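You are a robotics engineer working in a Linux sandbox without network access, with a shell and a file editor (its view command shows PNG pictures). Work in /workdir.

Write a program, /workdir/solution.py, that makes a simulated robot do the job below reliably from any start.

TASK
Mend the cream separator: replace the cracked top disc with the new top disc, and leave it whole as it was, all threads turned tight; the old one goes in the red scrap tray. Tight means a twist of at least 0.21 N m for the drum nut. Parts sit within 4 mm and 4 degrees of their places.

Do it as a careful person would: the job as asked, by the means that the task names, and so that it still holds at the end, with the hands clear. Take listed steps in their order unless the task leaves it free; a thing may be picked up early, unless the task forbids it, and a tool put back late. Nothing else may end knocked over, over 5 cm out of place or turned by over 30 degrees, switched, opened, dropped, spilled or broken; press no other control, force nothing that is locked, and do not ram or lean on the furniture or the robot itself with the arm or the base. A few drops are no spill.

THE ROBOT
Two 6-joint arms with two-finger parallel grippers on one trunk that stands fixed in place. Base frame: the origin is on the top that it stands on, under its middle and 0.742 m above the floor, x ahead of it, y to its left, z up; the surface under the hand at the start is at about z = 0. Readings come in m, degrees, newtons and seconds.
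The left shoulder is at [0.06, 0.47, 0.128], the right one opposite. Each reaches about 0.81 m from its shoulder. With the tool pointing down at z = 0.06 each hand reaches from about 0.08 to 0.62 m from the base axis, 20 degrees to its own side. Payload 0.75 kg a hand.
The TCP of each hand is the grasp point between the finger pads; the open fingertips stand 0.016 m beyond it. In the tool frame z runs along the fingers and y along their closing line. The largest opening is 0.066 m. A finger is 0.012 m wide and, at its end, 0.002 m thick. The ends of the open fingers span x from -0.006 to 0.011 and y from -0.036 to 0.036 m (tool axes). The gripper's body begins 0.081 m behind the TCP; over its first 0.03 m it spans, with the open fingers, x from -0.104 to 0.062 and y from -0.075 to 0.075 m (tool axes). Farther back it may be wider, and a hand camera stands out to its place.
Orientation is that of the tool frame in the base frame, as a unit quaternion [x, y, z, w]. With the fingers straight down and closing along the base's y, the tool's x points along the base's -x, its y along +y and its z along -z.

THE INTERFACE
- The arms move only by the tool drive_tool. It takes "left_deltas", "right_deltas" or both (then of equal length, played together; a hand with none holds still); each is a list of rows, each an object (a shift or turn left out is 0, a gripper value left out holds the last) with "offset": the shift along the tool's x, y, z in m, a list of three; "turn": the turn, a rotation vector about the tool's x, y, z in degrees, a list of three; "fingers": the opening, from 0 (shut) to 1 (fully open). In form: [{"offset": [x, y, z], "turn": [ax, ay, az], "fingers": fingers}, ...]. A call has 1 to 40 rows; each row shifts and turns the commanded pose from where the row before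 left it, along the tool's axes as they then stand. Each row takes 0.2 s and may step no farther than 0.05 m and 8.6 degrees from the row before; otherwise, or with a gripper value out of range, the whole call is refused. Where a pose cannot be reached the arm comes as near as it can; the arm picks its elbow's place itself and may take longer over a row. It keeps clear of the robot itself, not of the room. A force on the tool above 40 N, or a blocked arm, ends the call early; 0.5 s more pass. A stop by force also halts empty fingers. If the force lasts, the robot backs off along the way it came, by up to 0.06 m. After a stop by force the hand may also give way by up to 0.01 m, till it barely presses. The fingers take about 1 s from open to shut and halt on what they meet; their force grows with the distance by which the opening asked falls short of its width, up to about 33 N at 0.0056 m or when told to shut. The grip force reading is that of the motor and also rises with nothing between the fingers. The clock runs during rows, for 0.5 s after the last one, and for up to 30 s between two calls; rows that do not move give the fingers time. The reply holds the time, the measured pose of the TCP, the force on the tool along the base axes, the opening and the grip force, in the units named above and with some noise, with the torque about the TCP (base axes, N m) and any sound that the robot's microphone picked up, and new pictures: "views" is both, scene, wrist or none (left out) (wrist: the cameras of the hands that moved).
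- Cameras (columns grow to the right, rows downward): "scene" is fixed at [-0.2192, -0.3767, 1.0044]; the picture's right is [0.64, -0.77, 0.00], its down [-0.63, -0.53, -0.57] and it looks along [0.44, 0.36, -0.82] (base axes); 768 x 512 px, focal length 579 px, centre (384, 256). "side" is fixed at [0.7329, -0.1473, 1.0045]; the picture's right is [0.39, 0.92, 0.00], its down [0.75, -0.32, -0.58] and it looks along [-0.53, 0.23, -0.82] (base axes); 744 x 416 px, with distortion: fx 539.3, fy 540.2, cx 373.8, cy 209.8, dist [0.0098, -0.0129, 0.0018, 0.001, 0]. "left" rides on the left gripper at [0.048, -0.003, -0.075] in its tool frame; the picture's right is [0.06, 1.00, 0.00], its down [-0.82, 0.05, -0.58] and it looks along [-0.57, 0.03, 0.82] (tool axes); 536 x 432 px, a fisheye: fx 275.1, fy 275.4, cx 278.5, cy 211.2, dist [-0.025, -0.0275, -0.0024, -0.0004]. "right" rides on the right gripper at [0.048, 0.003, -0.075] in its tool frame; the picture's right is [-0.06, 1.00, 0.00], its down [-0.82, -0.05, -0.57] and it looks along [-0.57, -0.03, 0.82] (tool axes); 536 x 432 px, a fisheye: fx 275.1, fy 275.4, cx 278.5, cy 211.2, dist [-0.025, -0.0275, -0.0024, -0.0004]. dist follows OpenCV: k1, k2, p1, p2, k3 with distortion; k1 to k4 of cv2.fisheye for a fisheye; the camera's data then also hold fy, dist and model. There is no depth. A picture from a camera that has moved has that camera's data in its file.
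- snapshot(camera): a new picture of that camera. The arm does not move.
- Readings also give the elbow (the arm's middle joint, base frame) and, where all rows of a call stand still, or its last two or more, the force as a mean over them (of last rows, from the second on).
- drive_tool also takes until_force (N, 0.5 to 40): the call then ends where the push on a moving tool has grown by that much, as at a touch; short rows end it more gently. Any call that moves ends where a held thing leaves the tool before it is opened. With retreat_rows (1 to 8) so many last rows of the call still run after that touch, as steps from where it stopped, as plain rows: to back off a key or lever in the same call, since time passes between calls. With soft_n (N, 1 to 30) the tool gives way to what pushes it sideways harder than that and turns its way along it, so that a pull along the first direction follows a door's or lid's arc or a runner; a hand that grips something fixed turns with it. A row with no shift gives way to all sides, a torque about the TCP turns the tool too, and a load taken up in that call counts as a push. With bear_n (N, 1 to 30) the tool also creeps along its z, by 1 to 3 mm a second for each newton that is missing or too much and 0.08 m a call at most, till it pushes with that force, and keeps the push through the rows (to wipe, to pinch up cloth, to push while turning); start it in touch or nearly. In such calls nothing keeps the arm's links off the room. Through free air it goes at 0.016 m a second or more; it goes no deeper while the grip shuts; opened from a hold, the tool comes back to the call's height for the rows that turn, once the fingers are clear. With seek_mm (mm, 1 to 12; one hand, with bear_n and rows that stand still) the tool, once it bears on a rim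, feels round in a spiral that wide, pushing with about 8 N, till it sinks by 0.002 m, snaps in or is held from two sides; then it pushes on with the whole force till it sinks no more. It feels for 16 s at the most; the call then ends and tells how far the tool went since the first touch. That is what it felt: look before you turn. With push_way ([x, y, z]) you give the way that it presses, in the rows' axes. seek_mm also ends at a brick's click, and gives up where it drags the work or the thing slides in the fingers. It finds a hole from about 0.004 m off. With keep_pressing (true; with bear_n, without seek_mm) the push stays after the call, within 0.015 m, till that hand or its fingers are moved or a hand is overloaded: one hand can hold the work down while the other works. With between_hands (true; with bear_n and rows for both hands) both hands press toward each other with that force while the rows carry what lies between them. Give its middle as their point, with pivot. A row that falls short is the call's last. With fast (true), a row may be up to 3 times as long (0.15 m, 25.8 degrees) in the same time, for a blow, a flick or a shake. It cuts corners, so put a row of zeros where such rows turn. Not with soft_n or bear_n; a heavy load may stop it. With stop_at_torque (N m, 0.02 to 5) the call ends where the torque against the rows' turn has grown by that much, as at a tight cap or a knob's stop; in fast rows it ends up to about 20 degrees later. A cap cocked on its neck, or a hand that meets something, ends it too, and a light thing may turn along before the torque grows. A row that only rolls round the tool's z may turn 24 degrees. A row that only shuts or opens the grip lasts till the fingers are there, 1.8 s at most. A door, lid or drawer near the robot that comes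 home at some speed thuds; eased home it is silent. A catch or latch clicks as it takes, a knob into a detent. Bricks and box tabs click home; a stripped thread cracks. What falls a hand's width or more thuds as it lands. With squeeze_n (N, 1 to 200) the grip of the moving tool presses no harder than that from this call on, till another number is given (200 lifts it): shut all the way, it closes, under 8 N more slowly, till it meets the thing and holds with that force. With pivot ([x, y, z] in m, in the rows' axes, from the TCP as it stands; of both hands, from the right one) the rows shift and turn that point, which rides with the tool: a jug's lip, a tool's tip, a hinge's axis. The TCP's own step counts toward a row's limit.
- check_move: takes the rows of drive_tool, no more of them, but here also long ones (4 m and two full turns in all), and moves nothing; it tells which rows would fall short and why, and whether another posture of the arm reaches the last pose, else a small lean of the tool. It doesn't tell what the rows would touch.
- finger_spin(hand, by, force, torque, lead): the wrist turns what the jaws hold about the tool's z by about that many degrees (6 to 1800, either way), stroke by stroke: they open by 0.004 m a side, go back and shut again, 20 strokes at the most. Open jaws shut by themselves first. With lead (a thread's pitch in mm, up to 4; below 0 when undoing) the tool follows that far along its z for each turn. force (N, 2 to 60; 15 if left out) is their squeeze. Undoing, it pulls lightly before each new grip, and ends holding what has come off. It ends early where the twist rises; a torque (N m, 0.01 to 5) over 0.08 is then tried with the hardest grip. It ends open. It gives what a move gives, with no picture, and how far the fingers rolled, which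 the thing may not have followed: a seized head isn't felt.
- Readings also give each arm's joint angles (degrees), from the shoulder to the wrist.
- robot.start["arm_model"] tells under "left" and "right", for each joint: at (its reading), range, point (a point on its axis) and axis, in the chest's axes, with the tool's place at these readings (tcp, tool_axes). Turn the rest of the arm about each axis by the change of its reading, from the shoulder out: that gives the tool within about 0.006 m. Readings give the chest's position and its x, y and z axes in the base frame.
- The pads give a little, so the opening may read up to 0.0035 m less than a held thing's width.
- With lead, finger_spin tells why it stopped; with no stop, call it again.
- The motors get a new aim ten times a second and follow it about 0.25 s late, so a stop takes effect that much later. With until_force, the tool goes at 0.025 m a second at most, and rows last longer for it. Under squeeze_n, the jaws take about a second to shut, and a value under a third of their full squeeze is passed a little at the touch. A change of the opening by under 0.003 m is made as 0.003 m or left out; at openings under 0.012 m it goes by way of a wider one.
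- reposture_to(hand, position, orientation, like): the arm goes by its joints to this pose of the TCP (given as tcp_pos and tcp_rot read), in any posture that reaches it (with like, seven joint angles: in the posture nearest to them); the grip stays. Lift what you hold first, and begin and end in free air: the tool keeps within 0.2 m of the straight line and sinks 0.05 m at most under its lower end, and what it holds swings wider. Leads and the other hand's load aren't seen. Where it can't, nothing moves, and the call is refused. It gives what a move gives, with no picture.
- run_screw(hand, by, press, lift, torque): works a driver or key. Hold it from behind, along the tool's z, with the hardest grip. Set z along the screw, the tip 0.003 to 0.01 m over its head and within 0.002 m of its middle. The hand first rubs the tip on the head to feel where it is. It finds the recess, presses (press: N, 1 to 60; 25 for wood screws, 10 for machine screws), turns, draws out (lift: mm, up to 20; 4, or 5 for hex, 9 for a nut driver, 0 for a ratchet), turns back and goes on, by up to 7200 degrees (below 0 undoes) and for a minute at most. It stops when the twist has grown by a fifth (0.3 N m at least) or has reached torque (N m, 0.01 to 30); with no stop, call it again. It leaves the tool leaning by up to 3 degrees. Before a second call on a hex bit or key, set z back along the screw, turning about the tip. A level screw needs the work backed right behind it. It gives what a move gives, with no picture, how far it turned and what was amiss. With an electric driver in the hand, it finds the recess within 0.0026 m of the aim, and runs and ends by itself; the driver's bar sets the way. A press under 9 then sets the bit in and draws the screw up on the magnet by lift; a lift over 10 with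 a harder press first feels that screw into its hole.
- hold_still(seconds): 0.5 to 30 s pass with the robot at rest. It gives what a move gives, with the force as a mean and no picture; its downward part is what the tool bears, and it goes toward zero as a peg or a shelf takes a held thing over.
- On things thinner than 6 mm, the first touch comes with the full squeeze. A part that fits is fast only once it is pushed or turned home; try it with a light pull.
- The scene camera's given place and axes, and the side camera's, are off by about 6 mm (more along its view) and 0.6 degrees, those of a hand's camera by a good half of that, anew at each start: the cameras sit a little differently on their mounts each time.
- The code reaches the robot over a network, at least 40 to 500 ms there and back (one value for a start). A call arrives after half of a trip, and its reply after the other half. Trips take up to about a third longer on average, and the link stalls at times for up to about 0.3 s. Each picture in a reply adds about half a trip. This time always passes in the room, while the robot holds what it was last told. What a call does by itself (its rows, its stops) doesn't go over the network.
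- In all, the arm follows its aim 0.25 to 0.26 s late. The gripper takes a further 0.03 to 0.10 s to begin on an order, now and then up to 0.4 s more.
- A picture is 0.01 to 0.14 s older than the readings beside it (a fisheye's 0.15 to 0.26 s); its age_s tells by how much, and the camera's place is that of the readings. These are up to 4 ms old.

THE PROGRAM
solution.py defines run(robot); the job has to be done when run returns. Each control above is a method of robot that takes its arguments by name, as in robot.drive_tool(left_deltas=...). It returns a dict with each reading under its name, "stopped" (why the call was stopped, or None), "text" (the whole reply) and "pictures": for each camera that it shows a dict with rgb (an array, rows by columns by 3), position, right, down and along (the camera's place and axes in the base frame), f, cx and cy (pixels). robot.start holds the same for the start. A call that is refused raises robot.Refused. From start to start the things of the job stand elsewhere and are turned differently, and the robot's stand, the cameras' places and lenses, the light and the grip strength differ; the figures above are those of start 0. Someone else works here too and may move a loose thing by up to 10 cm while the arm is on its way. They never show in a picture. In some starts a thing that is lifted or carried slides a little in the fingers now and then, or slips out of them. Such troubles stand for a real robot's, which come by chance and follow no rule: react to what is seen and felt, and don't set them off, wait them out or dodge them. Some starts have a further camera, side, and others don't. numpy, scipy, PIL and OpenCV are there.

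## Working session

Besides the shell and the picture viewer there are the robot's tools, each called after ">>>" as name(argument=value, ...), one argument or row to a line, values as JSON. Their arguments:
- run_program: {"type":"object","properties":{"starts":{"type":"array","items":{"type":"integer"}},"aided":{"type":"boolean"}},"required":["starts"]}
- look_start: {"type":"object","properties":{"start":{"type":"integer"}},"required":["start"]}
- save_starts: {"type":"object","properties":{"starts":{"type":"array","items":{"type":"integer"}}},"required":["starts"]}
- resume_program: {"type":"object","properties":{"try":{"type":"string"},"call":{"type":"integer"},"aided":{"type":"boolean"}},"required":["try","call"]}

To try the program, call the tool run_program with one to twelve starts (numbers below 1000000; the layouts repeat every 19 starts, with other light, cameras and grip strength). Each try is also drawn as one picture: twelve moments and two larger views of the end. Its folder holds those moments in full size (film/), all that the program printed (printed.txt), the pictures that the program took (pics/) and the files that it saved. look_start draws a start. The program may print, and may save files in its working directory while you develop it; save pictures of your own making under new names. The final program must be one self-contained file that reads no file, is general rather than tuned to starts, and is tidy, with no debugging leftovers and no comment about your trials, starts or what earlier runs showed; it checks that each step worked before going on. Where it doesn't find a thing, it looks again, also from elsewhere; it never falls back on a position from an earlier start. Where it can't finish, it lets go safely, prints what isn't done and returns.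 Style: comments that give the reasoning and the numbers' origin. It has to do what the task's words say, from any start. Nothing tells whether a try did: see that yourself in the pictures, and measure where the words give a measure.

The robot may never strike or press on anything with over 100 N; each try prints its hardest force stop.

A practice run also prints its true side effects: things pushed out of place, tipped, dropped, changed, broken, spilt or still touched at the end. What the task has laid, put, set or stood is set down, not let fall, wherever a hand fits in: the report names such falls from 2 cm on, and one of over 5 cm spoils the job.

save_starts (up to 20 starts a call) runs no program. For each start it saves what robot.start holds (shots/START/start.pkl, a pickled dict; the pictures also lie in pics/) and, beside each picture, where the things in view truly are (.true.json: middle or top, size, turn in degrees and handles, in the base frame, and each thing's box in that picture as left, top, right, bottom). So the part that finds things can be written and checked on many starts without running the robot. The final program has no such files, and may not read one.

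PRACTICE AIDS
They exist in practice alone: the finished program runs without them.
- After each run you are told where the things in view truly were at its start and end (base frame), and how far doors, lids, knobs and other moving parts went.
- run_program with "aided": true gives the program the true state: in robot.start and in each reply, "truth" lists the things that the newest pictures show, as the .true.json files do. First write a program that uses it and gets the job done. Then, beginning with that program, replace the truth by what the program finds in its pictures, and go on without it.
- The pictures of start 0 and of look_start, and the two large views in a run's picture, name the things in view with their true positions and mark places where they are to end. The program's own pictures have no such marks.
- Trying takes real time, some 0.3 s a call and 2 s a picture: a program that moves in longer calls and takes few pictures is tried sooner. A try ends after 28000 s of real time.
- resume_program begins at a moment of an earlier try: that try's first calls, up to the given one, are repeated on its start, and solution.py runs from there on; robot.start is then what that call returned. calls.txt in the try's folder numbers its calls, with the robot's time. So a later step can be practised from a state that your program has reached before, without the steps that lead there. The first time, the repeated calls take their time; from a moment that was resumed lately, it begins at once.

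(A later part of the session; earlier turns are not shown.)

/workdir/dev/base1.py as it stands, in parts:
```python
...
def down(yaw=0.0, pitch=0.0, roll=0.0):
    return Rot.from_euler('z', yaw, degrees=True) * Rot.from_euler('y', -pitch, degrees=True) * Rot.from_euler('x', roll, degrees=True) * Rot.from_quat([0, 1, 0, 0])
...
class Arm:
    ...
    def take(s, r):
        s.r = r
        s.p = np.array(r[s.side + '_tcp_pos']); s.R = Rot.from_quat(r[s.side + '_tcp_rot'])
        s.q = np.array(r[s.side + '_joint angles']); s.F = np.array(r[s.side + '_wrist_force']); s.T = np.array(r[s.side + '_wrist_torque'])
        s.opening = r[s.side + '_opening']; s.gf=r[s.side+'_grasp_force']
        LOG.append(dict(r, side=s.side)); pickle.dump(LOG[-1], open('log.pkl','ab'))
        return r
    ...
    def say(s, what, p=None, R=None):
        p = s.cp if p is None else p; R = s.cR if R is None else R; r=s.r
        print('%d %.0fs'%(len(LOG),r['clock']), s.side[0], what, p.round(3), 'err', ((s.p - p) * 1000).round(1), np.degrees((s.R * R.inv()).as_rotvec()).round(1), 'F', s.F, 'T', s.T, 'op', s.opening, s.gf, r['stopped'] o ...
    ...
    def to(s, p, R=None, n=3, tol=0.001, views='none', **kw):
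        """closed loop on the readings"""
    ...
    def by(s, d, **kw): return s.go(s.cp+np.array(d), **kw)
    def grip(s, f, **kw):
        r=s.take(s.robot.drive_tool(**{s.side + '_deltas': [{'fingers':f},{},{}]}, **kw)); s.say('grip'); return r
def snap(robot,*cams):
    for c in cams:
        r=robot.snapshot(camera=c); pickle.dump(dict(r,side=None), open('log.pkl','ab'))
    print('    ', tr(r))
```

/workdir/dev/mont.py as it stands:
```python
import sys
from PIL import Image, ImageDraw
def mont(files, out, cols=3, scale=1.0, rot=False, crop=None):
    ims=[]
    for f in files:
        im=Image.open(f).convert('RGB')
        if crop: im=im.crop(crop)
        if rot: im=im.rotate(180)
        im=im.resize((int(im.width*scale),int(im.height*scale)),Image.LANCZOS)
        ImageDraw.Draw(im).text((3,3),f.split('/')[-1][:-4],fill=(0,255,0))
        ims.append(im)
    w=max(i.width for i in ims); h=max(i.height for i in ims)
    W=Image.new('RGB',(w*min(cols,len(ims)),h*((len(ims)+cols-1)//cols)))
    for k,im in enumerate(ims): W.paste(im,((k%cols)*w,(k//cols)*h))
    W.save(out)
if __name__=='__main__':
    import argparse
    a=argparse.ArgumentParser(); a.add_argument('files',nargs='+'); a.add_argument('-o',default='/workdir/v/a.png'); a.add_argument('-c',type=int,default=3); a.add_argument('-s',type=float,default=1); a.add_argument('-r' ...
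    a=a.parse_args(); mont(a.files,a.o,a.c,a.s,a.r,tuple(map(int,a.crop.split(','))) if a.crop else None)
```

```bash
cd /workdir/runs/004_start0; grep -E ' go | grip ' printed.txt | cut -c1-200; grep -o 'skim milk spout[^;]*; cream[^;]*' printed.txt | uniq; ls pics/*.png | sed 's/pics.//;s/.png//' | tr '\n' ' '
```

```text
25 118s l grip [0.274 0.049 0.152] err [ 1.8 -0.7  6.4] [-0.6 -0.3 -0.2] F [-2.6  3.2  0.8] T [-0.22 -0.15 -0.01] op 0.0038 33.1  
26 121s l go [0.274 0.049 0.177] err [1.3 0.4 2.6] [-0.1 -0.  -0. ] F [-1.9  2.7 -2.7] T [-0.04 -0.04  0.  ] op 0.0036 33.2  
27 125s l go [0.274 0.049 0.217] err [0.7 0.7 3.7] [-0.2 -0.1 -0. ] F [-2.5  4.2 -2.9] T [-0.06  0.    0.  ] op 0.0036 32.8  
28 131s l go [0.354 0.349 0.217] err [ 0.8 -0.7 -2.3] [-0.7  0.8  0.1] F [ 2.8 -0.2  0. ] T [0.1  0.09 0.03] op 0.0036 33.1  
42 152s l go [0.354 0.349 0.077] err [ 1.5 -2.   4.6] [-1.1 -0.3  0.1] F [ 0.1 -0.2  0.2] T [0.1  0.11 0.  ] op 0.0036 32.7  
43 155s l go [0.354 0.349 0.037] err [ 3.4 -3.6 16.8] [-1.4 -0.8  0.1] F [ 0.4 -0.4  0.8] T [-0.16 -0.15 -0.02] op 0.0038 32.9 stopped in row 9 (left hand): the force on the tool changed by as much as
44 157s l grip [0.357 0.346 0.054] err [-1.2  0.5  0.1] [0.2 0.3 0.2] F [ 0.1  0.5 -1.1] T [-0.06 -0.06  0.02] op 0.0198 0.1  
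45 160s l go [0.357 0.346 0.113] err [-2.3  0.9 -5.3] [0.5 0.9 0.2] F [ 0.  -0.8 -1.6] T [-0.04 -0.07 -0.01] op 0.0198 0.0  
46 161s l go [0.357 0.346 0.214] err [-0.6  0.6 -6.5] [0.6 1.1 0.2] F [-0.3  0.9 -1.2] T [-0.07 -0.08 -0.02] op 0.0198 0.1  
58 181s l grip [0.251 0.025 0.117] err [-1.9 -1.5  2.6] [ 0.5 -0.4 -0.4] F [-0.2 -1.   6.1] T [ 0.1  -0.02 -0.02] op 0.0023 32.7  
59 183s l go [0.251 0.025 0.142] err [-2.5 -0.2 -6.6] [ 1.3  0.2 -0.7] F [-1.8  1.  -1.3] T [-0.07  0.06 -0.05] op 0.0024 33.2  
60 188s l go [0.251 0.025 0.217] err [-0.8  0.2 -2.3] [ 0.8  0.  -0.3] F [-1.8  2.5 -2.5] T [-0.09  0.02 -0.03] op 0.0024 33.1  
61 193s l go [0.181 0.225 0.217] err [-0.4 -1.7 -0.8] [ 0.9  0.1 -0. ] F [ 0.3 -2.1  0.8] T [0.07 0.05 0.  ] op 0.0023 32.8  
62 197s l go [0.181 0.225 0.077] err [ 0.7 -0.8  3.9] [ 0.2 -0.4  0.1] F [0.1 0.3 0.7] T [ 0.1   0.1  -0.01] op 0.0023 33.0  
63 200s l go [0.181 0.225 0.037] err [ 0.7 -0.9 11.8] [ 0.1 -0.4  0.2] F [-0.1  0.1  0.1] T [-0.23  0.   -0.03] op 0.0023 33.3 stopped in row 10 (left hand): the force on the tool changed by as much a
64 202s l grip [0.182 0.224 0.049] err [-0.1  0.8  0.4] [0.3 0.  0.1] F [ 0.5 -1.  -0.3] T [-0.1  -0.02  0.02] op 0.0193 0.1  
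65 204s l go [0.182 0.224 0.109] err [-1.3  2.9 -4.1] [0.9 0.4 0.1] F [ 0.  -1.1 -1.9] T [-0.07  0.    0.03] op 0.0193 0.1  
66 206s l go [0.182 0.224 0.189] err [-0.7  2.  -5.1] [0.9 0.4 0.1] F [ 0.8 -0.3 -1.9] T [-0.07 -0.03 -0.06] op 0.0193 0.1  
skim milk spout [0.296, 0.019, 0.102] y110.0 t0; cream spout [0.295, -0.032, 0.139] y-111.0 t0
skim milk spout [0.296, 0.02, 0.102] y110.0 t0; cream spout [0.298, -0.028, 0.139] y-107.0 t0
skim milk spout [0.296, 0.021, 0.102] y109.0 t0; cream spout [0.298, -0.027, 0.157] y-107.0 t3
skim milk spout [0.296, 0.021, 0.102] y109.0 t0; cream spout [0.298, -0.026, 0.198] y-107.0 t3
skim milk spout [0.296, 0.021, 0.102] y109.0 t0; cream spout [0.372, 0.273, 0.192] y-107.0 t5
skim milk spout [0.296, 0.021, 0.102] y109.0 t0; cream spout [0.374, 0.268, 0.036] y-109.0 t0
skim milk spout [0.297, 0.02, 0.102] y113.0 t0; cream spout [0.374, 0.268, 0.036] y-109.0 t0
skim milk spout [0.296, 0.021, 0.117] y113.0 t1; cream spout [0.374, 0.268, 0.036] y-109.0 t0
skim milk spout [0.298, 0.022, 0.197] y114.0 t1; cream spout [0.374, 0.268, 0.036] y-109.0 t0
skim milk spout [0.23, 0.221, 0.032] y113.0 t0; cream spout [0.374, 0.268, 0.036] y-109.0 t0
065_right 065_scene 075_right 081_left 086_left 092_left 093_right 094_left 096_right 097_left 098_right 099_left 099_scene 100_right 101_left 101_scene 106_right 112_right 116_right 117_left 117_scene 118_left 118_scene 119_left 119_scene 120_left 120_scene 124_left 130_left 133_left 135_left 136_right 137_left 138_right 139_left 139_scene 140_right 141_left 141_scene 142_left 142_scene 143_left 143_scene 144_left 144_scene 145_left 145_scene 151_right 157_right 162_right 168_right 174_left 
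```

```bash
cd /workdir/runs/004_start0/pics; python3 /workdir/dev/mont.py 094_left.png 100_right.png 112_right.png 135_left.png 140_right.png 151_right.png 162_right.png 168_right.png 174_left.png -r -s 1.15
```

```text
(no output)
```

View /workdir/v/a.png

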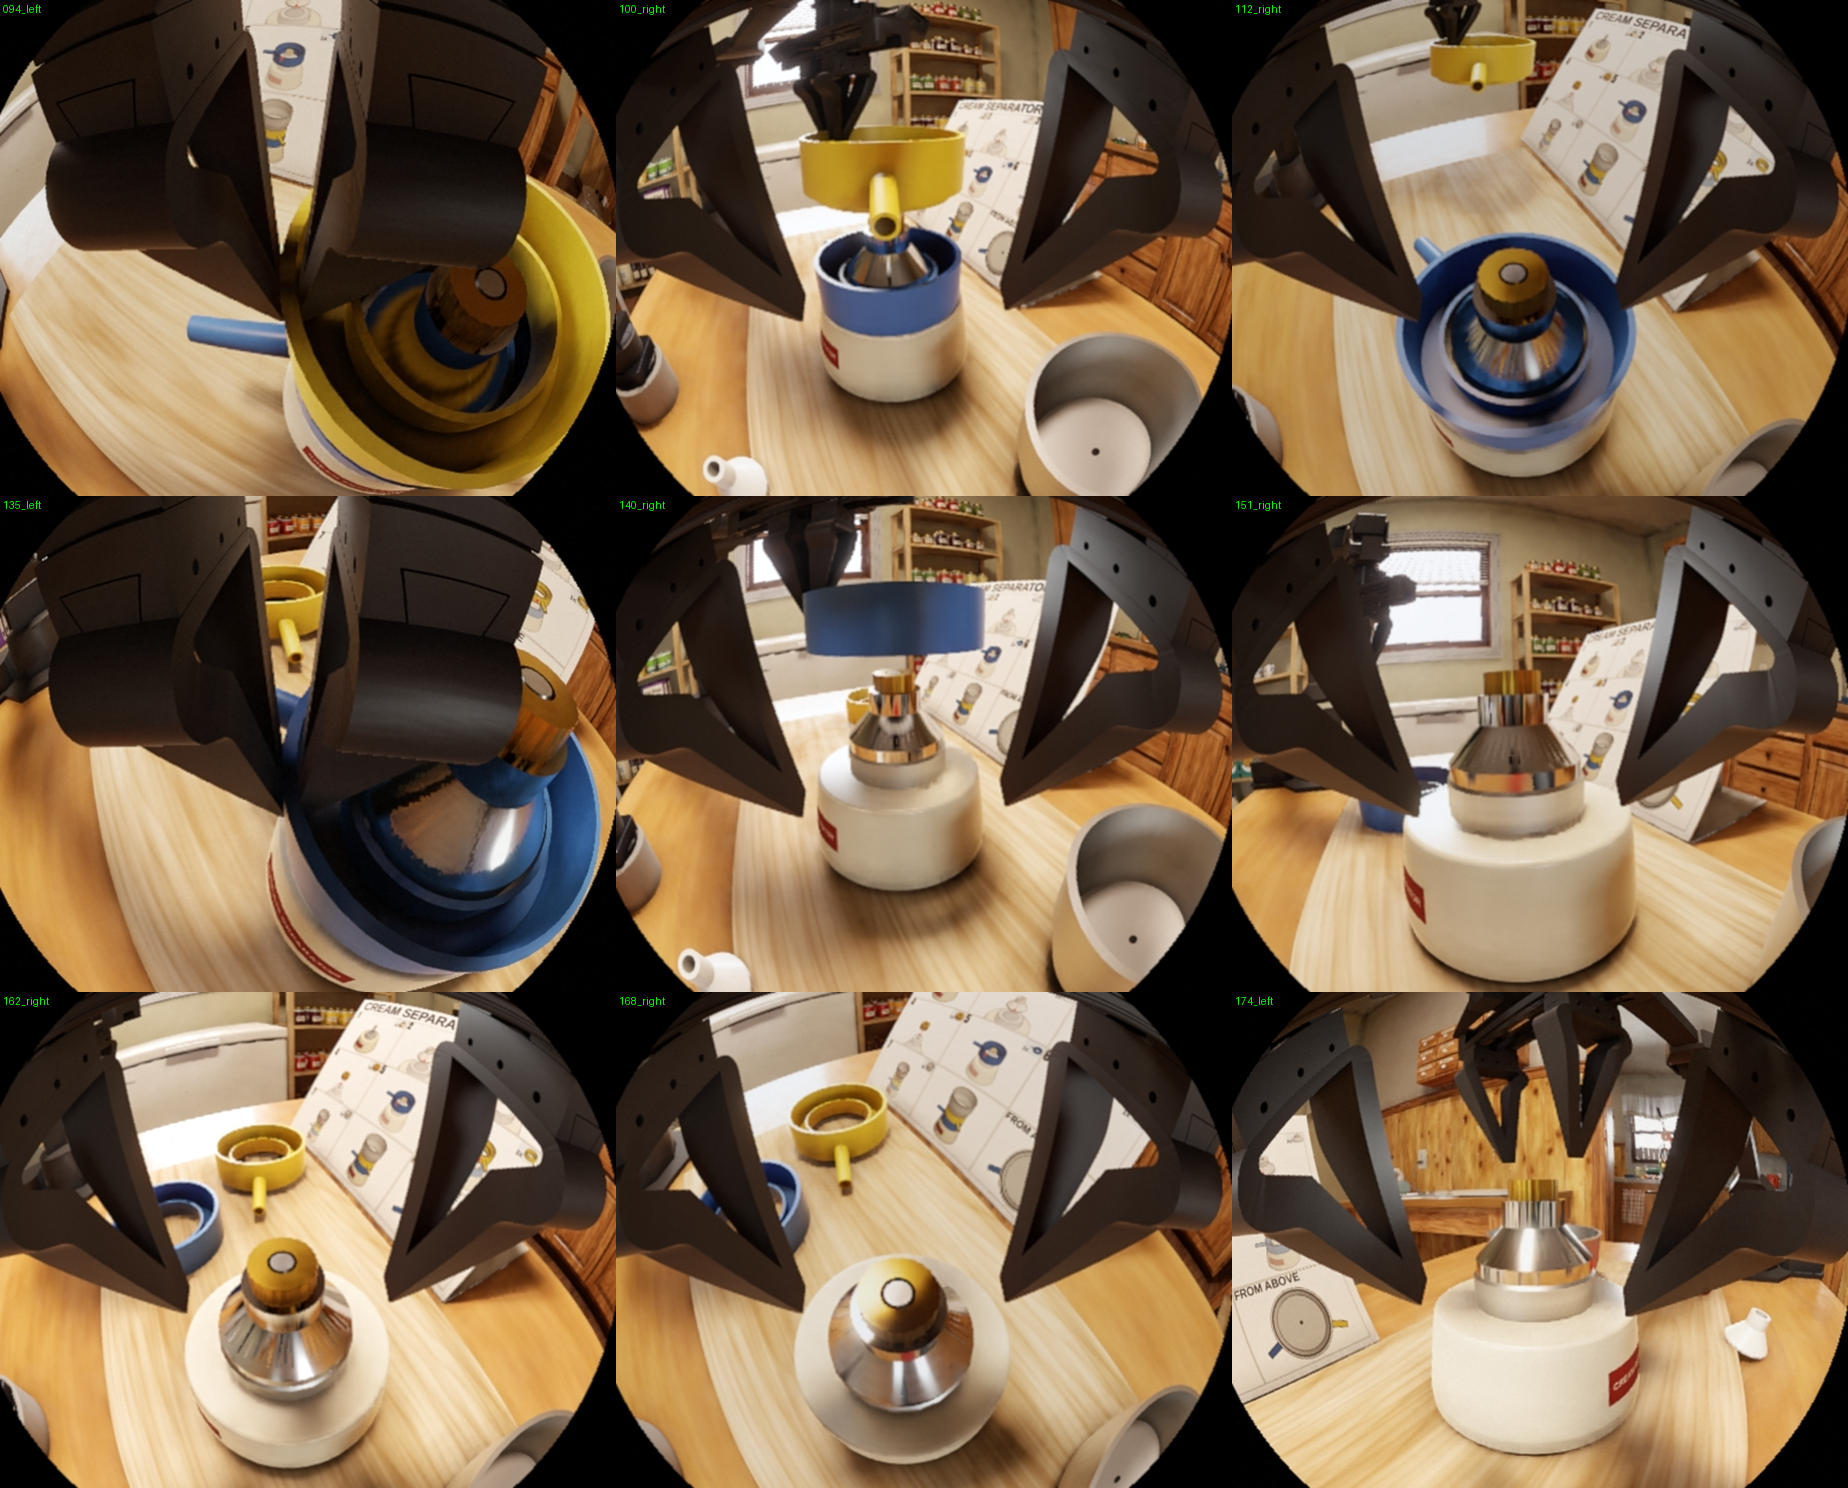

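```bash
cd /workdir/dev; tail -1 ../runs/004_start0/calls.txt; cat > e4.py <<'EOF'
def nut(r): return [(t['name'],t['centre'],t['yaw'],t['tilt']) for t in r['truth'] if 'drum' in t['name'] or 'crack' in t['name']]
def run(robot):
    L, R = Arm(robot, 'left'), Arm(robot, 'right')
    C = np.array([0.305, -0.005, 0])
    R.to(C+[0,0,0.163], down(62, 0), views='wrist', step=0.005, fingers=0.7)
    snap(robot,'left')
    R.grip(0, views='wrist')
    snap(robot,'left')
    for i in range(6):
        r=R.take(robot.finger_spin(hand='right', by=-180, force=30, lead=-2)); R.say('spin'); 
        s=robot.snapshot(camera='left'); print(nut(s))
        if R.opening<0.031: break
    snap(robot,'right')
    R.cp=R.p.copy(); R.cR=R.R
    R.by([0,0,0.02],step=0.004,still=2,views='wrist')
    snap(robot,'left')
EOF
cat base1.py e4.py > ../solution.py
```

```text
147 242.8 s drive_tool
```

>>> resume_program(
  try="004_start0",
  call=147,
  aided=true,
)

```text
start 0: the program ran to its end; ended at 309 s after 15 calls; force stops 0; side effects: cs nut is still touched; picture: runs/005_start0/film.png
truly, at the start (base frame, m): new top disc middle [0.127, -0.126, 0.024], turned 156.0 degrees; skim milk spout middle [0.296, 0.019, 0.102], turned 110.0 degrees; cream spout middle [0.296, -0.029, 0.139], turned -110.0 degrees; milk bowl middle [0.305, -0.005, 0.193], turned -90.0 degrees; scrap top [0.22, -0.3, 0.016], turned -90.0 degrees; red scrap tray middle [0.22, -0.3, 0.026], turned -90.0 degrees; separator base middle [0.305, -0.005, 0.084], turned -90.0 degrees; separator board middle [0.305, -0.005, 0.006], turned -90.0 degrees; separator leaflet middle [0.575, 0.215, 0.133], turned -90.0 degrees
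truly, at the end (base frame, m): new top disc middle [0.126, -0.126, 0.024], turned 156.0 degrees; drum hood middle [0.307, -0.008, 0.123], turned -91.0 degrees; skim milk spout middle [0.23, 0.221, 0.032], turned 113.0 degrees; cream spout middle [0.374, 0.268, 0.036], turned -109.0 degrees; milk bowl middle [0.394, -0.21, 0.05], turned -92.0 degrees; drum nut middle [0.307, -0.007, 0.15], turned -85.0 degrees; scrap top [0.22, -0.3, 0.016], turned -90.0 degrees; separator base middle [0.307, -0.007, 0.084], turned -89.0 degrees; separator board middle [0.305, -0.005, 0.006], turned -90.0 degrees; red scrap tray middle [0.22, -0.3, 0.026], turned -90.0 degrees; separator leaflet middle [0.575, 0.215, 0.133], turned -90.0 degrees
-90.0 t0; separator base [0.305, -0.005, 0.084] y-90.0 t0
6 250s r grip [ 0.305 -0.006  0.164] err [-1.6  1.9 -1. ] [0.2 0.1 0.3] F [ 2.6  4.  -0.4] T [-0.02 -0.03  0.03] op 0.0271 33.4  
     new top disc [0.126, -0.126, 0.024] y156.0 t16; drum hood [0.305, -0.005, 0.123] y-90.0 t0; skim milk spout [0.23, 0.221, 0.032] y113.0 t0; cream spout [0.374, 0.268, 0.036] y-109.0 t0; milk bowl [0.394, -0.21, 0.05] y-92.0 t0; drum nut [0.305, -0.005, 0.15] y-90.0 t0; separator base [0.305, -0.005, 0.084] y-90.0 t0
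7 265s r spin [ 0.305 -0.006  0.164] err [ 5.2 -4.2 -7.4] [-0.5  0.6 42.8] F [2.3 4.5 2.8] T [-0.35  0.5  -0.43] op 0.043 1.1 it turns too hard, or the strokes slip, at about 1.37 N m ['fingers rolled: -19.0', 'strokes: 2', 'stopped: it turns too hard, or the strokes slip, at about 1.37 N m']
[('drum hood', [0.305, -0.005, 0.123], -90.0, 0), ('drum nut', [0.305, -0.005, 0.15], -86.0, 0)]
8 301s r spin [ 0.305 -0.006  0.164] err [  7.3  -7.7 -30.4] [-1.3  1.  95.2] F [-1.7 -2.8 -0.5] T [ 0.04 -0.09  0.  ] op 0.066 0.1 the force on the tool changed by as much as was asked; the commanded pose is now the measured one ['stopped: the force on the tool changed by as much as was asked; the commanded pose is now the measured one', 'fingers rolled: -4.0', 'strokes: 1']
[('drum hood', [0.306, -0.007, 0.123], -88.0, 0), ('drum nut', [0.306, -0.006, 0.15], -53.0, 0)]
9 305s r spin [ 0.305 -0.006  0.164] err [ 24.6 -14.3 -23.1] [-1.7  0.2 93.5] F [ 1.2 -5.7  0. ] T [0.18 0.04 0.04] op 0.0 25.4 the jaws are shut, and hold nothing ['fingers rolled: 0.0', 'strokes: 0', 'stopped: the jaws are shut, and hold nothing']
[('drum hood', [0.307, -0.008, 0.123], -91.0, 0), ('drum nut', [0.307, -0.007, 0.15], -85.0, 0)]
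     new top disc [0.126, -0.126, 0.024] y156.0 t16; drum hood [0.307, -0.008, 0.123] y-91.0 t0; skim milk spout [0.23, 0.221, 0.032] y113.0 t0; cream spout [0.374, 0.268, 0.036] y-109.0 t0; milk bowl [0.394, -0.21, 0.05] y-92.0 t0; drum nut [0.307, -0.007, 0.15] y-85.0 t0; separator base [0.307, -0.007, 0.084] y-89.0 t0
10 308s r go [ 0.329 -0.02   0.161] err [-5.8  3.5 -3.8] [-0.4  0.3  0.6] F [-0.5 -5.8 -1.5] T [ 0.09 -0.04 -0.02] op 0.0 25.5  
     new top disc [0.126, -0.126, 0.024] y156.0 t16; drum hood [0.307, -0.008, 0.123] y-91.0 t0; skim milk spout [0.23, 0.221, 0.032] y113.0 t0; cream spout [0.374, 0.268, 0.036] y-109.0 t0; milk bowl [0.394, -0.21, 0.05] y-92.0 t0; drum nut [0.307, -0.007, 0.15] y-85.0 t0; separator base [0.307, -0.007, 0.084] y-89.0 t0
```

```bash
cd /workdir/runs/005_start0; head -1 printed.txt | cut -c1-200; cd pics; ls *.png | tr '\n' ' '; python3 /workdir/dev/mont.py $(ls *.png | grep -v -E 'scene|side' | head -6) -r -s 2 --crop 130,90,430,360
```

```text
5 247s r to1 [ 0.305 -0.005  0.163] err [ 0.3  0.3 -0.5] [-0.1  0.1 -0.2] F [3.  3.8 0.6] T [ 0.05 -0.02 -0.02] op 0.0458 0.0  
181_left.png 184_right.png 185_left.png 186_right.png 187_left.png 190_left.png 193_left.png 195_left.png 196_right.png 197_right.png 198_left.png 
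```

View /workdir/v/a.png

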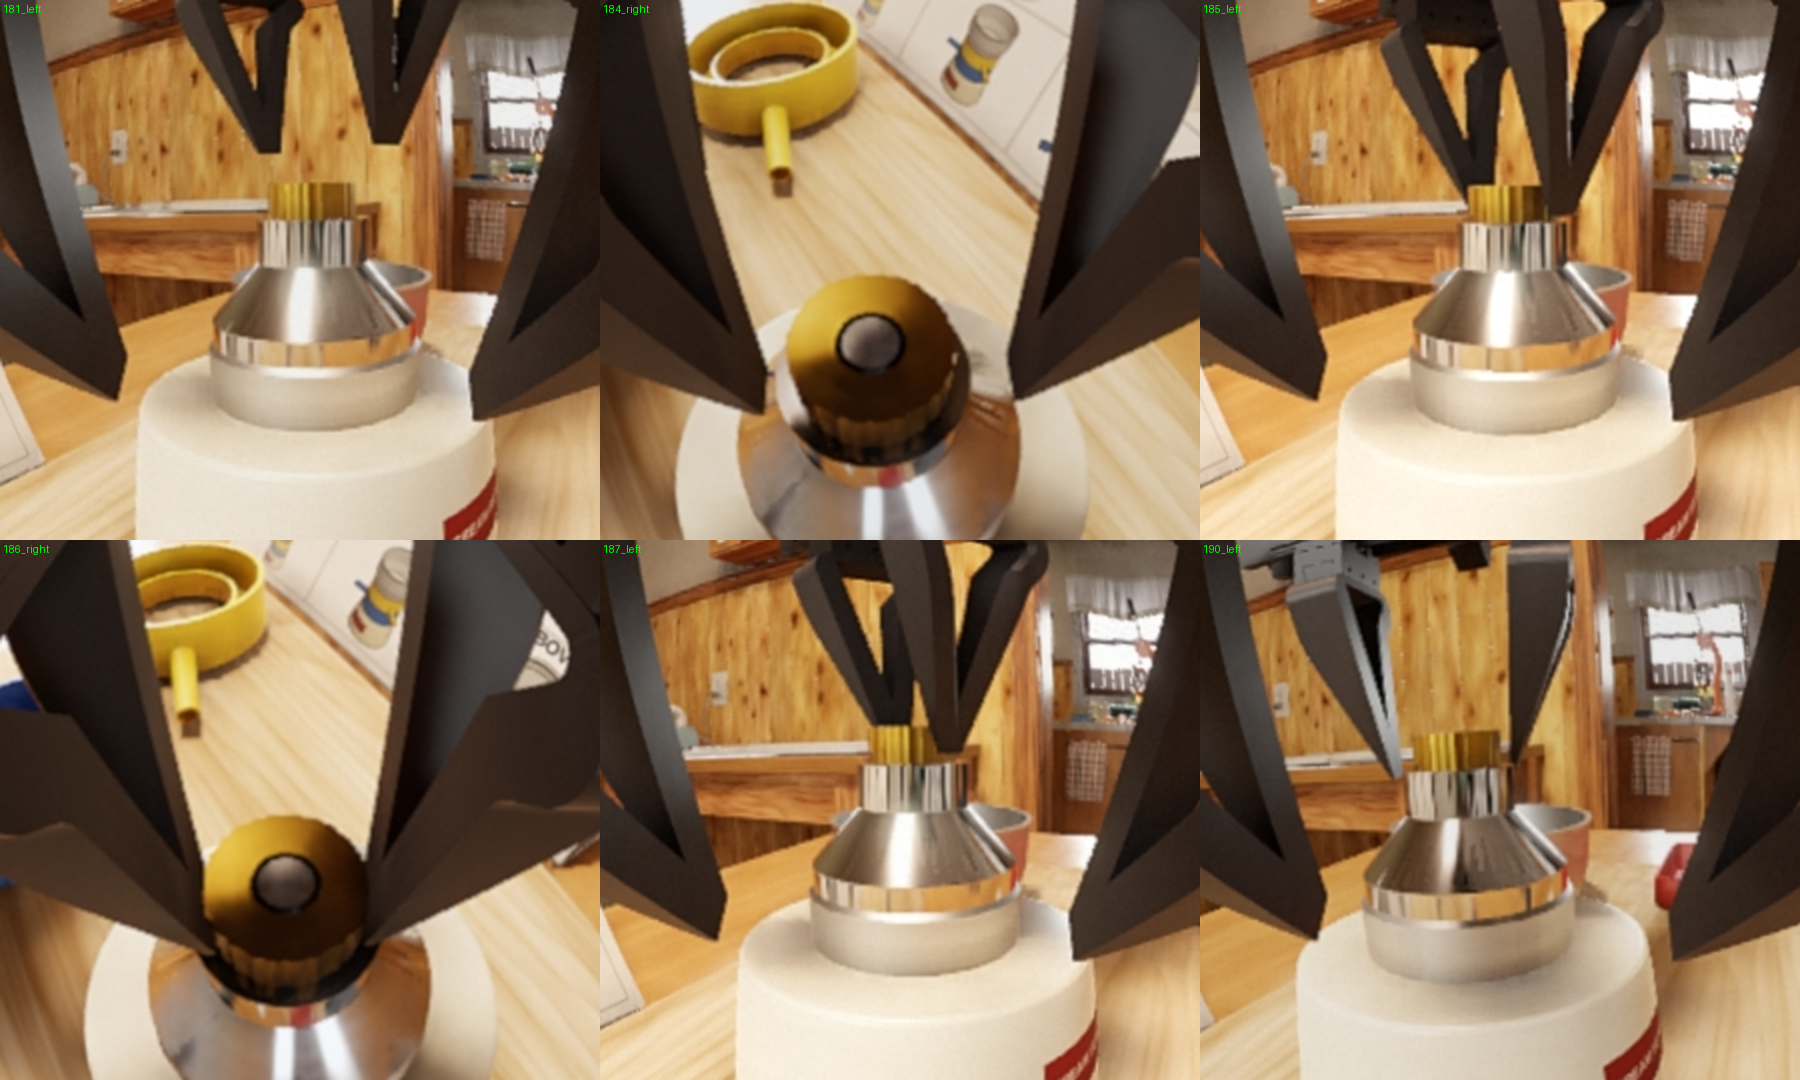

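```bash
cd /workdir/dev; cat ../runs/005_start0/calls.txt | tail -16; cat > e5.py <<'EOF'
def nut(r): return [(t['name'][-4:],t['centre'],t['yaw'],t['tilt']) for t in r['truth'] if 'drum' in t['name'] or 'crack' in t['name'] or 'base' in t['name']]
def run(robot):
    L, R = Arm(robot, 'left'), Arm(robot, 'right')
    C = np.array([0.305, -0.005, 0])
    def roll(a, n, **kw):
        r=R.take(robot.drive_tool(right_deltas=[dict(turn=[0,0,a/n])]*n+[{},{}], **kw)); R.cR=R.cR*Rot.from_euler('z',a,degrees=True); R.say('roll'); print('     ',R.q[-1], nut(r))
    print(R.q)
    for i in range(4): roll(-10,2)
    for i in range(3): roll(-40,4)
    for k in range(4):
        R.grip(0.65)
        roll(300,15)
        R.grip(0)
        snap(robot,'left')
        for i in range(3): roll(-100,8)
        snap(robot,'left')
        R.by([0,0,0.001])
    R.by([0,0,0.02],step=0.004,still=2,views='wrist', until_force=10)
    snap(robot,'left')
EOF
cat base1.py e5.py > ../solution.py
```

```text
147 242.8 s drive_tool
148 245.0 s drive_tool
149 246.2 s drive_tool
150 247.4 s drive_tool
151 247.9 s snapshot
152 249.8 s drive_tool
153 250.3 s snapshot
154 265.4 s finger_spin
155 265.7 s snapshot
156 300.9 s finger_spin
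157 301.2 s snapshot
158 304.7 s finger_spin
159 305.0 s snapshot
160 305.4 s snapshot
161 307.8 s drive_tool
162 308.2 s snapshot
```

>>> resume_program(
  try="005_start0",
  call=153,
  aided=true,
)

```text
start 0: the program ran to its end; ended at 332 s after 45 calls; force stops 0; side effects: none; picture: runs/006_start0/film.png
truly, at the start (base frame, m): new top disc middle [0.127, -0.126, 0.024], turned 156.0 degrees; skim milk spout middle [0.296, 0.019, 0.102], turned 110.0 degrees; cream spout middle [0.296, -0.029, 0.139], turned -110.0 degrees; milk bowl middle [0.305, -0.005, 0.193], turned -90.0 degrees; scrap top [0.22, -0.3, 0.016], turned -90.0 degrees; red scrap tray middle [0.22, -0.3, 0.026], turned -90.0 degrees; separator base middle [0.305, -0.005, 0.084], turned -90.0 degrees; separator board middle [0.305, -0.005, 0.006], turned -90.0 degrees; separator leaflet middle [0.575, 0.215, 0.133], turned -90.0 degrees
truly, at the end (base frame, m): new top disc middle [0.126, -0.126, 0.024], turned 156.0 degrees; drum hood middle [0.305, -0.006, 0.123], turned -87.0 degrees; skim milk spout middle [0.23, 0.221, 0.032], turned 113.0 degrees; cream spout middle [0.374, 0.267, 0.036], turned -109.0 degrees; milk bowl middle [0.394, -0.211, 0.05], turned -92.0 degrees; drum nut middle [0.305, -0.006, 0.153], turned 174.0 degrees; scrap top [0.22, -0.3, 0.016], turned -90.0 degrees; separator base middle [0.305, -0.006, 0.084], turned -90.0 degrees; separator board middle [0.305, -0.005, 0.006], turned -90.0 degrees; separator leaflet middle [0.575, 0.215, 0.133], turned -90.0 degrees; red scrap tray middle [0.22, -0.3, 0.026], turned -90.0 degrees
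  ['stops so far: 2']
      174.8 [('hood', [0.305, -0.006, 0.123], -87.0, 0), (' nut', [0.305, -0.006, 0.153], 174.0, 0), ('base', [0.305, -0.006, 0.084], -90.0, 0)]
33 319s r grip [ 0.303 -0.004  0.166] err [ 20.1 -14.4   6.2] [ -0.1  -0.3 -37.7] F [1.9 2.1 1.4] T [-0.06  0.02  0.  ] op 0.0 25.3  ['stops so far: 2']
     new top disc [0.126, -0.126, 0.024] y156.0 t16; drum hood [0.305, -0.006, 0.123] y-87.0 t0; skim milk spout [0.23, 0.221, 0.032] y113.0 t0; cream spout [0.374, 0.267, 0.036] y-109.0 t0; milk bowl [0.394, -0.211, 0.05] y-92.0 t0; drum nut [0.305, -0.006, 0.153] y174.0 t0; separator base [0.305, -0.006, 0.084] y-90.0 t0
34 322s r roll [ 0.303 -0.004  0.166] err [ 19.3 -13.5   5.9] [  0.1   0.1 -38.2] F [-0.7 -1.9 -0.7] T [0.05 0.04 0.  ] op 0.0 25.2  ['stops so far: 2']
      75.6 [('hood', [0.305, -0.006, 0.123], -87.0, 0), (' nut', [0.305, -0.006, 0.153], 174.0, 0), ('base', [0.305, -0.006, 0.084], -90.0, 0)]
35 325s r roll [ 0.303 -0.004  0.166] err [ 19.3 -13.9   6.3] [  0.1   0.1 -37.9] F [-0.1 -0.8 -0.5] T [ 0.01 -0.01 -0.01] op 0.0 25.2  ['stops so far: 2']
      -24.7 [('hood', [0.305, -0.006, 0.123], -87.0, 0), (' nut', [0.305, -0.006, 0.153], 174.0, 0), ('base', [0.305, -0.006, 0.084], -90.0, 0)]
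36 328s r roll [ 0.303 -0.004  0.166] err [ 19.1 -14.2   4.5] [ -0.2   0.2 -38.2] F [-3.  -3.8 -1.2] T [ 0.05 -0.05  0.  ] op 0.0 25.6  ['stops so far: 2']
      -124.5 [('hood', [0.305, -0.006, 0.123], -87.0, 0), (' nut', [0.305, -0.006, 0.153], 174.0, 0), ('base', [0.305, -0.006, 0.084], -90.0, 0)]
     new top disc [0.126, -0.126, 0.024] y156.0 t16; drum hood [0.305, -0.006, 0.123] y-87.0 t0; skim milk spout [0.23, 0.221, 0.032] y113.0 t0; cream spout [0.374, 0.267, 0.036] y-109.0 t0; milk bowl [0.394, -0.211, 0.05] y-92.0 t0; drum nut [0.305, -0.006, 0.153] y174.0 t0; separator base [0.305, -0.006, 0.084] y-90.0 t0
37 329s r go [ 0.303 -0.004  0.167] err [ 19.  -14.4   3.6] [ -0.3   0.2 -38.2] F [-1.4 -2.8 -2.6] T [0.09 0.   0.01] op 0.0 25.7  ['stops so far: 2']
38 331s r go [ 0.303 -0.004  0.187] err [ 18.8 -14.7   6.8] [  0.1   0.2 -38.1] F [-2.7 -3.7 -2.5] T [ 0.06 -0.08 -0.04] op 0.0 25.7  ['stops so far: 2']
     new top disc [0.126, -0.126, 0.024] y156.0 t16; drum hood [0.305, -0.006, 0.123] y-87.0 t0; skim milk spout [0.23, 0.221, 0.032] y113.0 t0; cream spout [0.374, 0.267, 0.036] y-109.0 t0; milk bowl [0.394, -0.211, 0.05] y-92.0 t0; drum nut [0.305, -0.006, 0.153] y174.0 t0; separator base [0.305, -0.006, 0.084] y-90.0 t0
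```

```bash
cd /workdir/runs/006_start0; grep -v 'new top' printed.txt | head -42 | sed "s/('hood'.*(' nut'/nut/; s/('base.*//; s/\[ *0.30. -0.00.  0.16.\] //" | cut -c1-330
```

```text
[62.4 36.7  0.  47.7  0.2 95.5  0. ]
3 252s r roll err [-0.4 -0.7 -0.1] [-0.3  0.1 -2. ] F [0.9 4.1 2.6] T [-0.18  0.03 -0.29] op 0.0268 33.3  
      -8.1 [nut, [0.305, -0.005, 0.15], -88.0, 0), 
4 254s r roll err [-0.1 -0.9 -0.1] [-0.3 -0.  -0.1] F [-0.3  1.2 -0.4] T [-0.04 -0.24  0.  ] op 0.0268 33.0  
      -20.0 [nut, [0.305, -0.005, 0.15], -76.0, 0), 
5 255s r roll err [ 0.1 -0.9  0. ] [-0.2 -0.1 -0.6] F [-1.  -0.9 -5.3] T [ 0.27 -0.16 -0.04] op 0.0268 33.0  
      -29.5 [nut, [0.305, -0.005, 0.15], -67.0, 0), 
6 257s r roll err [ 0.5 -1.   0.3] [ 0.   0.2 -3.7] F [2.7 7.5 2.2] T [-0.07  0.76 -0.51] op 0.0268 33.2  
      -36.5 [nut, [0.305, -0.005, 0.15], -60.0, 0), 
7 259s r roll err [ 1.4 -0.9  0.1] [  0.3   0.8 -18.7] F [-1.7 -2.4  0.3] T [ 0.3  -0.12  0.04] op 0.0268 33.0 stopped in row 6 (right hand): the arm was blocked (hand on the other arm); the commanded pose is now the measured one ['stops so far: 1', 'stopped in row 6 (right hand): the arm was blocked (hand on the other arm); the
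      -61.7 [nut, [0.305, -0.005, 0.15], -35.0, 0), 
8 261s r roll err [ 2.2 -0.1  0.6] [  0.5   0.7 -19.2] F [2.7 4.2 3.8] T [-0.01  0.19 -0.04] op 0.0268 33.5  ['stops so far: 1']
      -101.2 [nut, [0.305, -0.005, 0.15], 5.0, 0), 
9 263s r roll err [1.9 1.1 0.6] [  0.8   0.4 -19.5] F [3.8 7.2 2.6] T [-0.22 -0.09 -0.05] op 0.0268 32.9  ['stops so far: 1']
      -140.9 [nut, [0.305, -0.005, 0.151], 45.0, 0), 
10 265s r grip err [1.2 0.3 1.1] [  0.5   0.6 -19.5] F [-1.5 -4.2 -2.2] T [ 0.08 -0.05  0.03] op 0.0428 0.1  ['stops so far: 1']
11 267s r roll err [ 20.8 -12.8   3.1] [  -0.5    1.7 -153.5] F [1.2 1.1 0.4] T [0.   0.06 0.02] op 0.0428 0.2 stopped in row 6 (right hand): the arm was blocked (hand on the other arm); the commanded pose is now the measured one ['stops so far: 2', 'stopped in row 6 (right hand): the arm was blocked (hand on the other arm); the
      -69.3 [nut, [0.305, -0.005, 0.151], 45.0, 0), 
12 269s r grip err [ 17.5 -11.5   3.2] [  -0.6    1.5 -152.3] F [-0.4 -2.  -0.5] T [ 0.05 -0.07  0.01] op 0.0 17.9  ['stops so far: 2']
13 272s r roll err [ 16.4 -11.    2.8] [  -0.6    1.3 -152.5] F [0.8 0.5 0.2] T [-0.03  0.02 -0.02] op 0.0 18.1  ['stops so far: 2']
      -169.8 [nut, [0.305, -0.005, 0.151], 45.0, 0), 
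14 273s r roll err [ 15.6 -10.3   2.8] [  0.7  -0.7 112.9] F [-0.1  2.   0.7] T [-0.03  0.04 -0.04] op 0.0 18.0  ['right hand out of reach, approached as far as the arm can: row 1 (row 1: joint 6 at its end (1 is at the shoulder); short by 0.002 m and 7.0 degrees)', 'stops so far: 2']
      -175.0 [nut, [0.305, -0.005, 0.151], 45.0, 0), 
15 274s r roll err [ 15.1 -10.    2.8] [ 0.1 -0.1 13. ] F [1.1 2.  1. ] T [-0.04  0.05  0.  ] op 0.0 17.8  ['right hand out of reach, approached as far as the arm can: row 1 (row 1: joint 6 at its end (1 is at the shoulder); short by 0.001 m and 12.0 degrees)', 'stops so far: 2']
      -175.0 [nut, [0.305, -0.005, 0.151], 45.0, 0), 
16 276s r go err [15.1 -9.9  1.7] [ 0.1 -0.1 13.1] F [ 0.1 -0.9 -0.6] T [ 0.07 -0.03 -0.03] op 0.0 17.9  ['stops so far: 2']
17 278s r grip err [ 33.4 -21.5   2.4] [-0.4 -0.6 11.3] F [ 4.6 -2.2  4.2] T [-0.09  0.06  0.09] op 0.0416 0.0  ['stops so far: 2']
18 282s r roll err [13.8 -9.1  4. ] [ 0.2 -0.1 13.7] F [0.5 1.2 0.3] T [-0.09  0.07  0.04] op 0.0425 0.0  ['stops so far: 2']
      124.4 [nut, [0.305, -0.005, 0.15], -60.0, 0), 
19 284s r grip err [  7.3 -11.2   3.9] [-0.8  0.8 14.9] F [ -6.9 -11.8   0.6] T [-0.02  0.04  0.13] op 0.0241 33.5  ['stops so far: 2']
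20 286s r roll err [ 19.4 -13.8   3.7] [ -0.3   0.2 -50.2] F [ 0.3 -2.7  0.2] T [-0.11 -0.01  0.  ] op 0.0 22.7 stopped in row 4 (right hand): the held thing left the tool; the commanded pose is now the measured one ['stops so far: 2', 'stopped in row 4 (right hand): the held thing left the tool; the commanded pose is now the me
      87.6 [nut, [0.305, -0.005, 0.15], 3.0, 0), 
21 288s r roll err [ 19.2 -14.7   2.3] [ -0.5   0.3 -50.4] F [-1.  -2.1 -1.5] T [ 0.06 -0.06  0.  ] op 0.0 22.5  ['stops so far: 2']
      -12.2 [nut, [0.305, -0.005, 0.15], 1.0, 0), 
22 291s r roll err [ 19.6 -14.    3.5] [ -0.3   0.2 -50.6] F [ 1.4  1.2 -0.2] T [-0.1   0.02  0.03] op 0.0 23.1  ['stops so far: 2']
      -112.1 [nut, [0.305, -0.005, 0.15], 1.0, 0), 
23 293s r go err [ 19.5 -14.    2.5] [ -0.3   0.2 -50.6] F [-1.5 -1.9 -1.5] T [ 0.05 -0.04 -0.01] op 0.0 22.6  ['stops so far: 2']
24 295s r grip err [ 19.7 -13.7   2.5] [ -0.1   0.2 -50.3] F [0.9 2.3 1. ] T [-0.04  0.09 -0.01] op 0.0434 0.1  ['stops so far: 2']
25 298s r roll err [ 4.6 -8.1  6.2] [ -0.4   0.8 -35.8] F [-4.4 -2.  -0.6] T [-0.09  0.09  0.05] op 0.044 2.2  ['right hand out of reach, approached as far as the arm can: row 15 (row 15: joint 6 at its end (1 is at the shoulder); short by 0.001 m and 12.0 degrees)', 'stops so far: 2']
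      174.8 [nut, [0.305, -0.005, 0.151], 52.0, 0), 
26 300s r grip err [-1.6 -3.3  6.2] [ -0.1   1.  -35.1] F [-3.8  2.6  1.5] T [-0.1   0.08  0.05] op 0.0268 33.3  ['stops so far: 2']
27 304s r roll err [ 3.8 -1.8  6.5] [  1.    0.8 -36.6] F [-0.9  8.5  0.5] T [ 0.02 -0.03 -0.1 ] op 0.0268 32.6  ['stops so far: 2']
```

```bash
cd /workdir/dev; cat > e6.py <<'EOF'
def nut(r): return [(t['name'][-4:],t['centre'],t['yaw'],t['tilt']) for t in r['truth'] if 'drum' in t['name'] or 'crack' in t['name'] or 'base' in t['name']]
def run(robot):
    L, R = Arm(robot, 'left'), Arm(robot, 'right')
    C = np.array([0.305, -0.005, 0])
    L.to([0.23, 0.14, 0.09], down(-62, 55), views='wrist')
    for i in range(10):
        r=R.take(robot.finger_spin(hand='right', by=-180, force=30, lead=-2)); R.say('spin'); 
        s=robot.snapshot(camera='left'); print('   ',R.q[-1],nut(s))
        if R.opening<0.031: break
    snap(robot,'right')
    R.cp=R.p.copy(); R.cR=R.R
    R.by([0,0,0.02],step=0.004,still=2,views='wrist', until_force=10)
    snap(robot,'left')
EOF
cat base1.py e6.py > ../solution.py
```

```text
(no output)
```

>>> resume_program(
  try="005_start0",
  call=153,
  aided=true,
)

```text
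start 0: the program ran to its end; ended at 297 s after 10 calls; force stops 0; side effects: none; picture: runs/007_start0/film.png
truly, at the start (base frame, m): new top disc middle [0.127, -0.126, 0.024], turned 156.0 degrees; skim milk spout middle [0.296, 0.019, 0.102], turned 110.0 degrees; cream spout middle [0.296, -0.029, 0.139], turned -110.0 degrees; milk bowl middle [0.305, -0.005, 0.193], turned -90.0 degrees; scrap top [0.22, -0.3, 0.016], turned -90.0 degrees; red scrap tray middle [0.22, -0.3, 0.026], turned -90.0 degrees; separator base middle [0.305, -0.005, 0.084], turned -90.0 degrees; separator board middle [0.305, -0.005, 0.006], turned -90.0 degrees; separator leaflet middle [0.575, 0.215, 0.133], turned -90.0 degrees
truly, at the end (base frame, m): new top disc middle [0.126, -0.126, 0.024], turned 156.0 degrees; drum hood middle [0.306, -0.006, 0.123], turned -90.0 degrees; skim milk spout middle [0.23, 0.221, 0.032], turned 113.0 degrees; cream spout middle [0.374, 0.268, 0.036], turned -109.0 degrees; milk bowl middle [0.394, -0.21, 0.05], turned -92.0 degrees; drum nut middle [0.306, -0.006, 0.15], turned -58.0 degrees; scrap top [0.22, -0.3, 0.016], turned -90.0 degrees; separator base middle [0.306, -0.006, 0.084], turned -90.0 degrees; separator board middle [0.305, -0.005, 0.006], turned -90.0 degrees; red scrap tray middle [0.22, -0.3, 0.026], turned -90.0 degrees; separator leaflet middle [0.575, 0.215, 0.133], turned -90.0 degrees
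7 257s l to2 [0.23 0.14 0.09] err [-1.3  1.1 -0.8] [ 0.2 -0.  -0.1] F [0.3 2.  0.3] T [-0.01  0.    0.  ] op 0.0659 0.2  
     new top disc [0.126, -0.126, 0.024] y156.0 t16; drum hood [0.305, -0.005, 0.123] y-90.0 t0; skim milk spout [0.23, 0.221, 0.032] y113.0 t0; cream spout [0.374, 0.268, 0.036] y-109.0 t0; milk bowl [0.394, -0.211, 0.05] y-92.0 t0; drum nut [0.305, -0.005, 0.15] y-90.0 t0; separator base [0.305, -0.005, 0.084] y-90.0 t0
8 294s r spin [ 0.303 -0.004  0.163] err [ 18.1 -22.6 -20.4] [-0.7  0.9 52.6] F [ 2.2 -1.4  1.7] T [-0.03  0.06  0.03] op 0.0 16.7 the grip shut on nothing ['fingers rolled: -45.0', 'strokes: 2', 'stopped: the grip shut on nothing']
    -55.7 [('hood', [0.306, -0.006, 0.123], -90.0, 0), (' nut', [0.306, -0.006, 0.15], -58.0, 0), ('base', [0.306, -0.006, 0.084], -90.0, 0)]
     new top disc [0.126, -0.126, 0.024] y156.0 t16; drum hood [0.306, -0.006, 0.123] y-90.0 t0; skim milk spout [0.23, 0.221, 0.032] y113.0 t0; cream spout [0.374, 0.268, 0.036] y-109.0 t0; milk bowl [0.394, -0.21, 0.05] y-92.0 t0; drum nut [0.306, -0.006, 0.15] y-58.0 t0; separator base [0.306, -0.006, 0.084] y-90.0 t0
9 297s r go [ 0.321 -0.026  0.162] err [-6.1  3.5 -1.3] [0.3 0.1 0.7] F [-1.6 -3.8 -2.3] T [ 0.06 -0.08 -0.03] op 0.0 16.1  
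     new top disc [0.126, -0.126, 0.024] y156.0 t16; drum hood [0.306, -0.006, 0.123] y-90.0 t0; skim milk spout [0.23, 0.221, 0.032] y113.0 t0; cream spout [0.374, 0.268, 0.036] y-109.0 t0; milk bowl [0.394, -0.21, 0.05] y-92.0 t0; drum nut [0.306, -0.006, 0.15] y-58.0 t0; separator base [0.306, -0.006, 0.084] y-90.0 t0
```

```bash
cd /workdir/runs/007_start0; grep -v 'new top' printed.txt | head -42 | sed "s/\[ *0.30. -0.00.  0.16.\] //" | cut -c1-330; ls pics/*png | tr '\n' ' '; tail -1 calls.txt
```

```text
7 257s l to2 [0.23 0.14 0.09] err [-1.3  1.1 -0.8] [ 0.2 -0.  -0.1] F [0.3 2.  0.3] T [-0.01  0.    0.  ] op 0.0659 0.2  
8 294s r spin err [ 18.1 -22.6 -20.4] [-0.7  0.9 52.6] F [ 2.2 -1.4  1.7] T [-0.03  0.06  0.03] op 0.0 16.7 the grip shut on nothing ['fingers rolled: -45.0', 'strokes: 2', 'stopped: the grip shut on nothing']
    -55.7 [('hood', [0.306, -0.006, 0.123], -90.0, 0), (' nut', [0.306, -0.006, 0.15], -58.0, 0), ('base', [0.306, -0.006, 0.084], -90.0, 0)]
9 297s r go [ 0.321 -0.026  0.162] err [-6.1  3.5 -1.3] [0.3 0.1 0.7] F [-1.6 -3.8 -2.3] T [ 0.06 -0.08 -0.03] op 0.0 16.1  
pics/190_left.png pics/195_left.png pics/198_left.png pics/199_right.png pics/200_right.png pics/201_left.png 163 297.2 s snapshot
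```

```bash
cd /workdir/dev; tail -8 ../runs/007_start0/calls.txt; cat > e7.py <<'EOF'
def nut(r): return [(t['name'][-4:],t['centre'],t['yaw'],t['tilt']) for t in r['truth'] if 'nut' in t['name'] or 'crack' in t['name'] or 'base' in t['name']]
def run(robot):
    L, R = Arm(robot, 'left'), Arm(robot, 'right')
    C = np.array([0.305, -0.005, 0])
    def roll(a, n, dz=0, **kw):
        r=R.take(robot.drive_tool(right_deltas=[dict(turn=[0,0,a/n],offset=[0,0,-dz/n])]*n+[{},{}], **kw)); R.cR=R.cR*Rot.from_euler('z',a,degrees=True); R.cp=R.cp+[0,0,dz]; R.say('roll'); print('     ',R.q[-1], nut(r))
    roll(-150,12,0.0005)
    for k in range(4):
        R.grip(0.65)
        roll(300,15)
        R.grip(0)
        snap(robot,'left')
        roll(-150,8,0.0008)
        roll(-150,8,0.0008)
        snap(robot,'left')
    R.by([0,0,0.02],step=0.004,still=2,views='wrist', until_force=10)
    snap(robot,'left')
EOF
cat base1.py e7.py > ../solution.py
```

```text
156 254.3 s drive_tool
157 255.5 s drive_tool
158 256.7 s drive_tool
159 293.5 s finger_spin
160 293.8 s snapshot
161 294.3 s snapshot
162 296.7 s drive_tool
163 297.2 s snapshot
```

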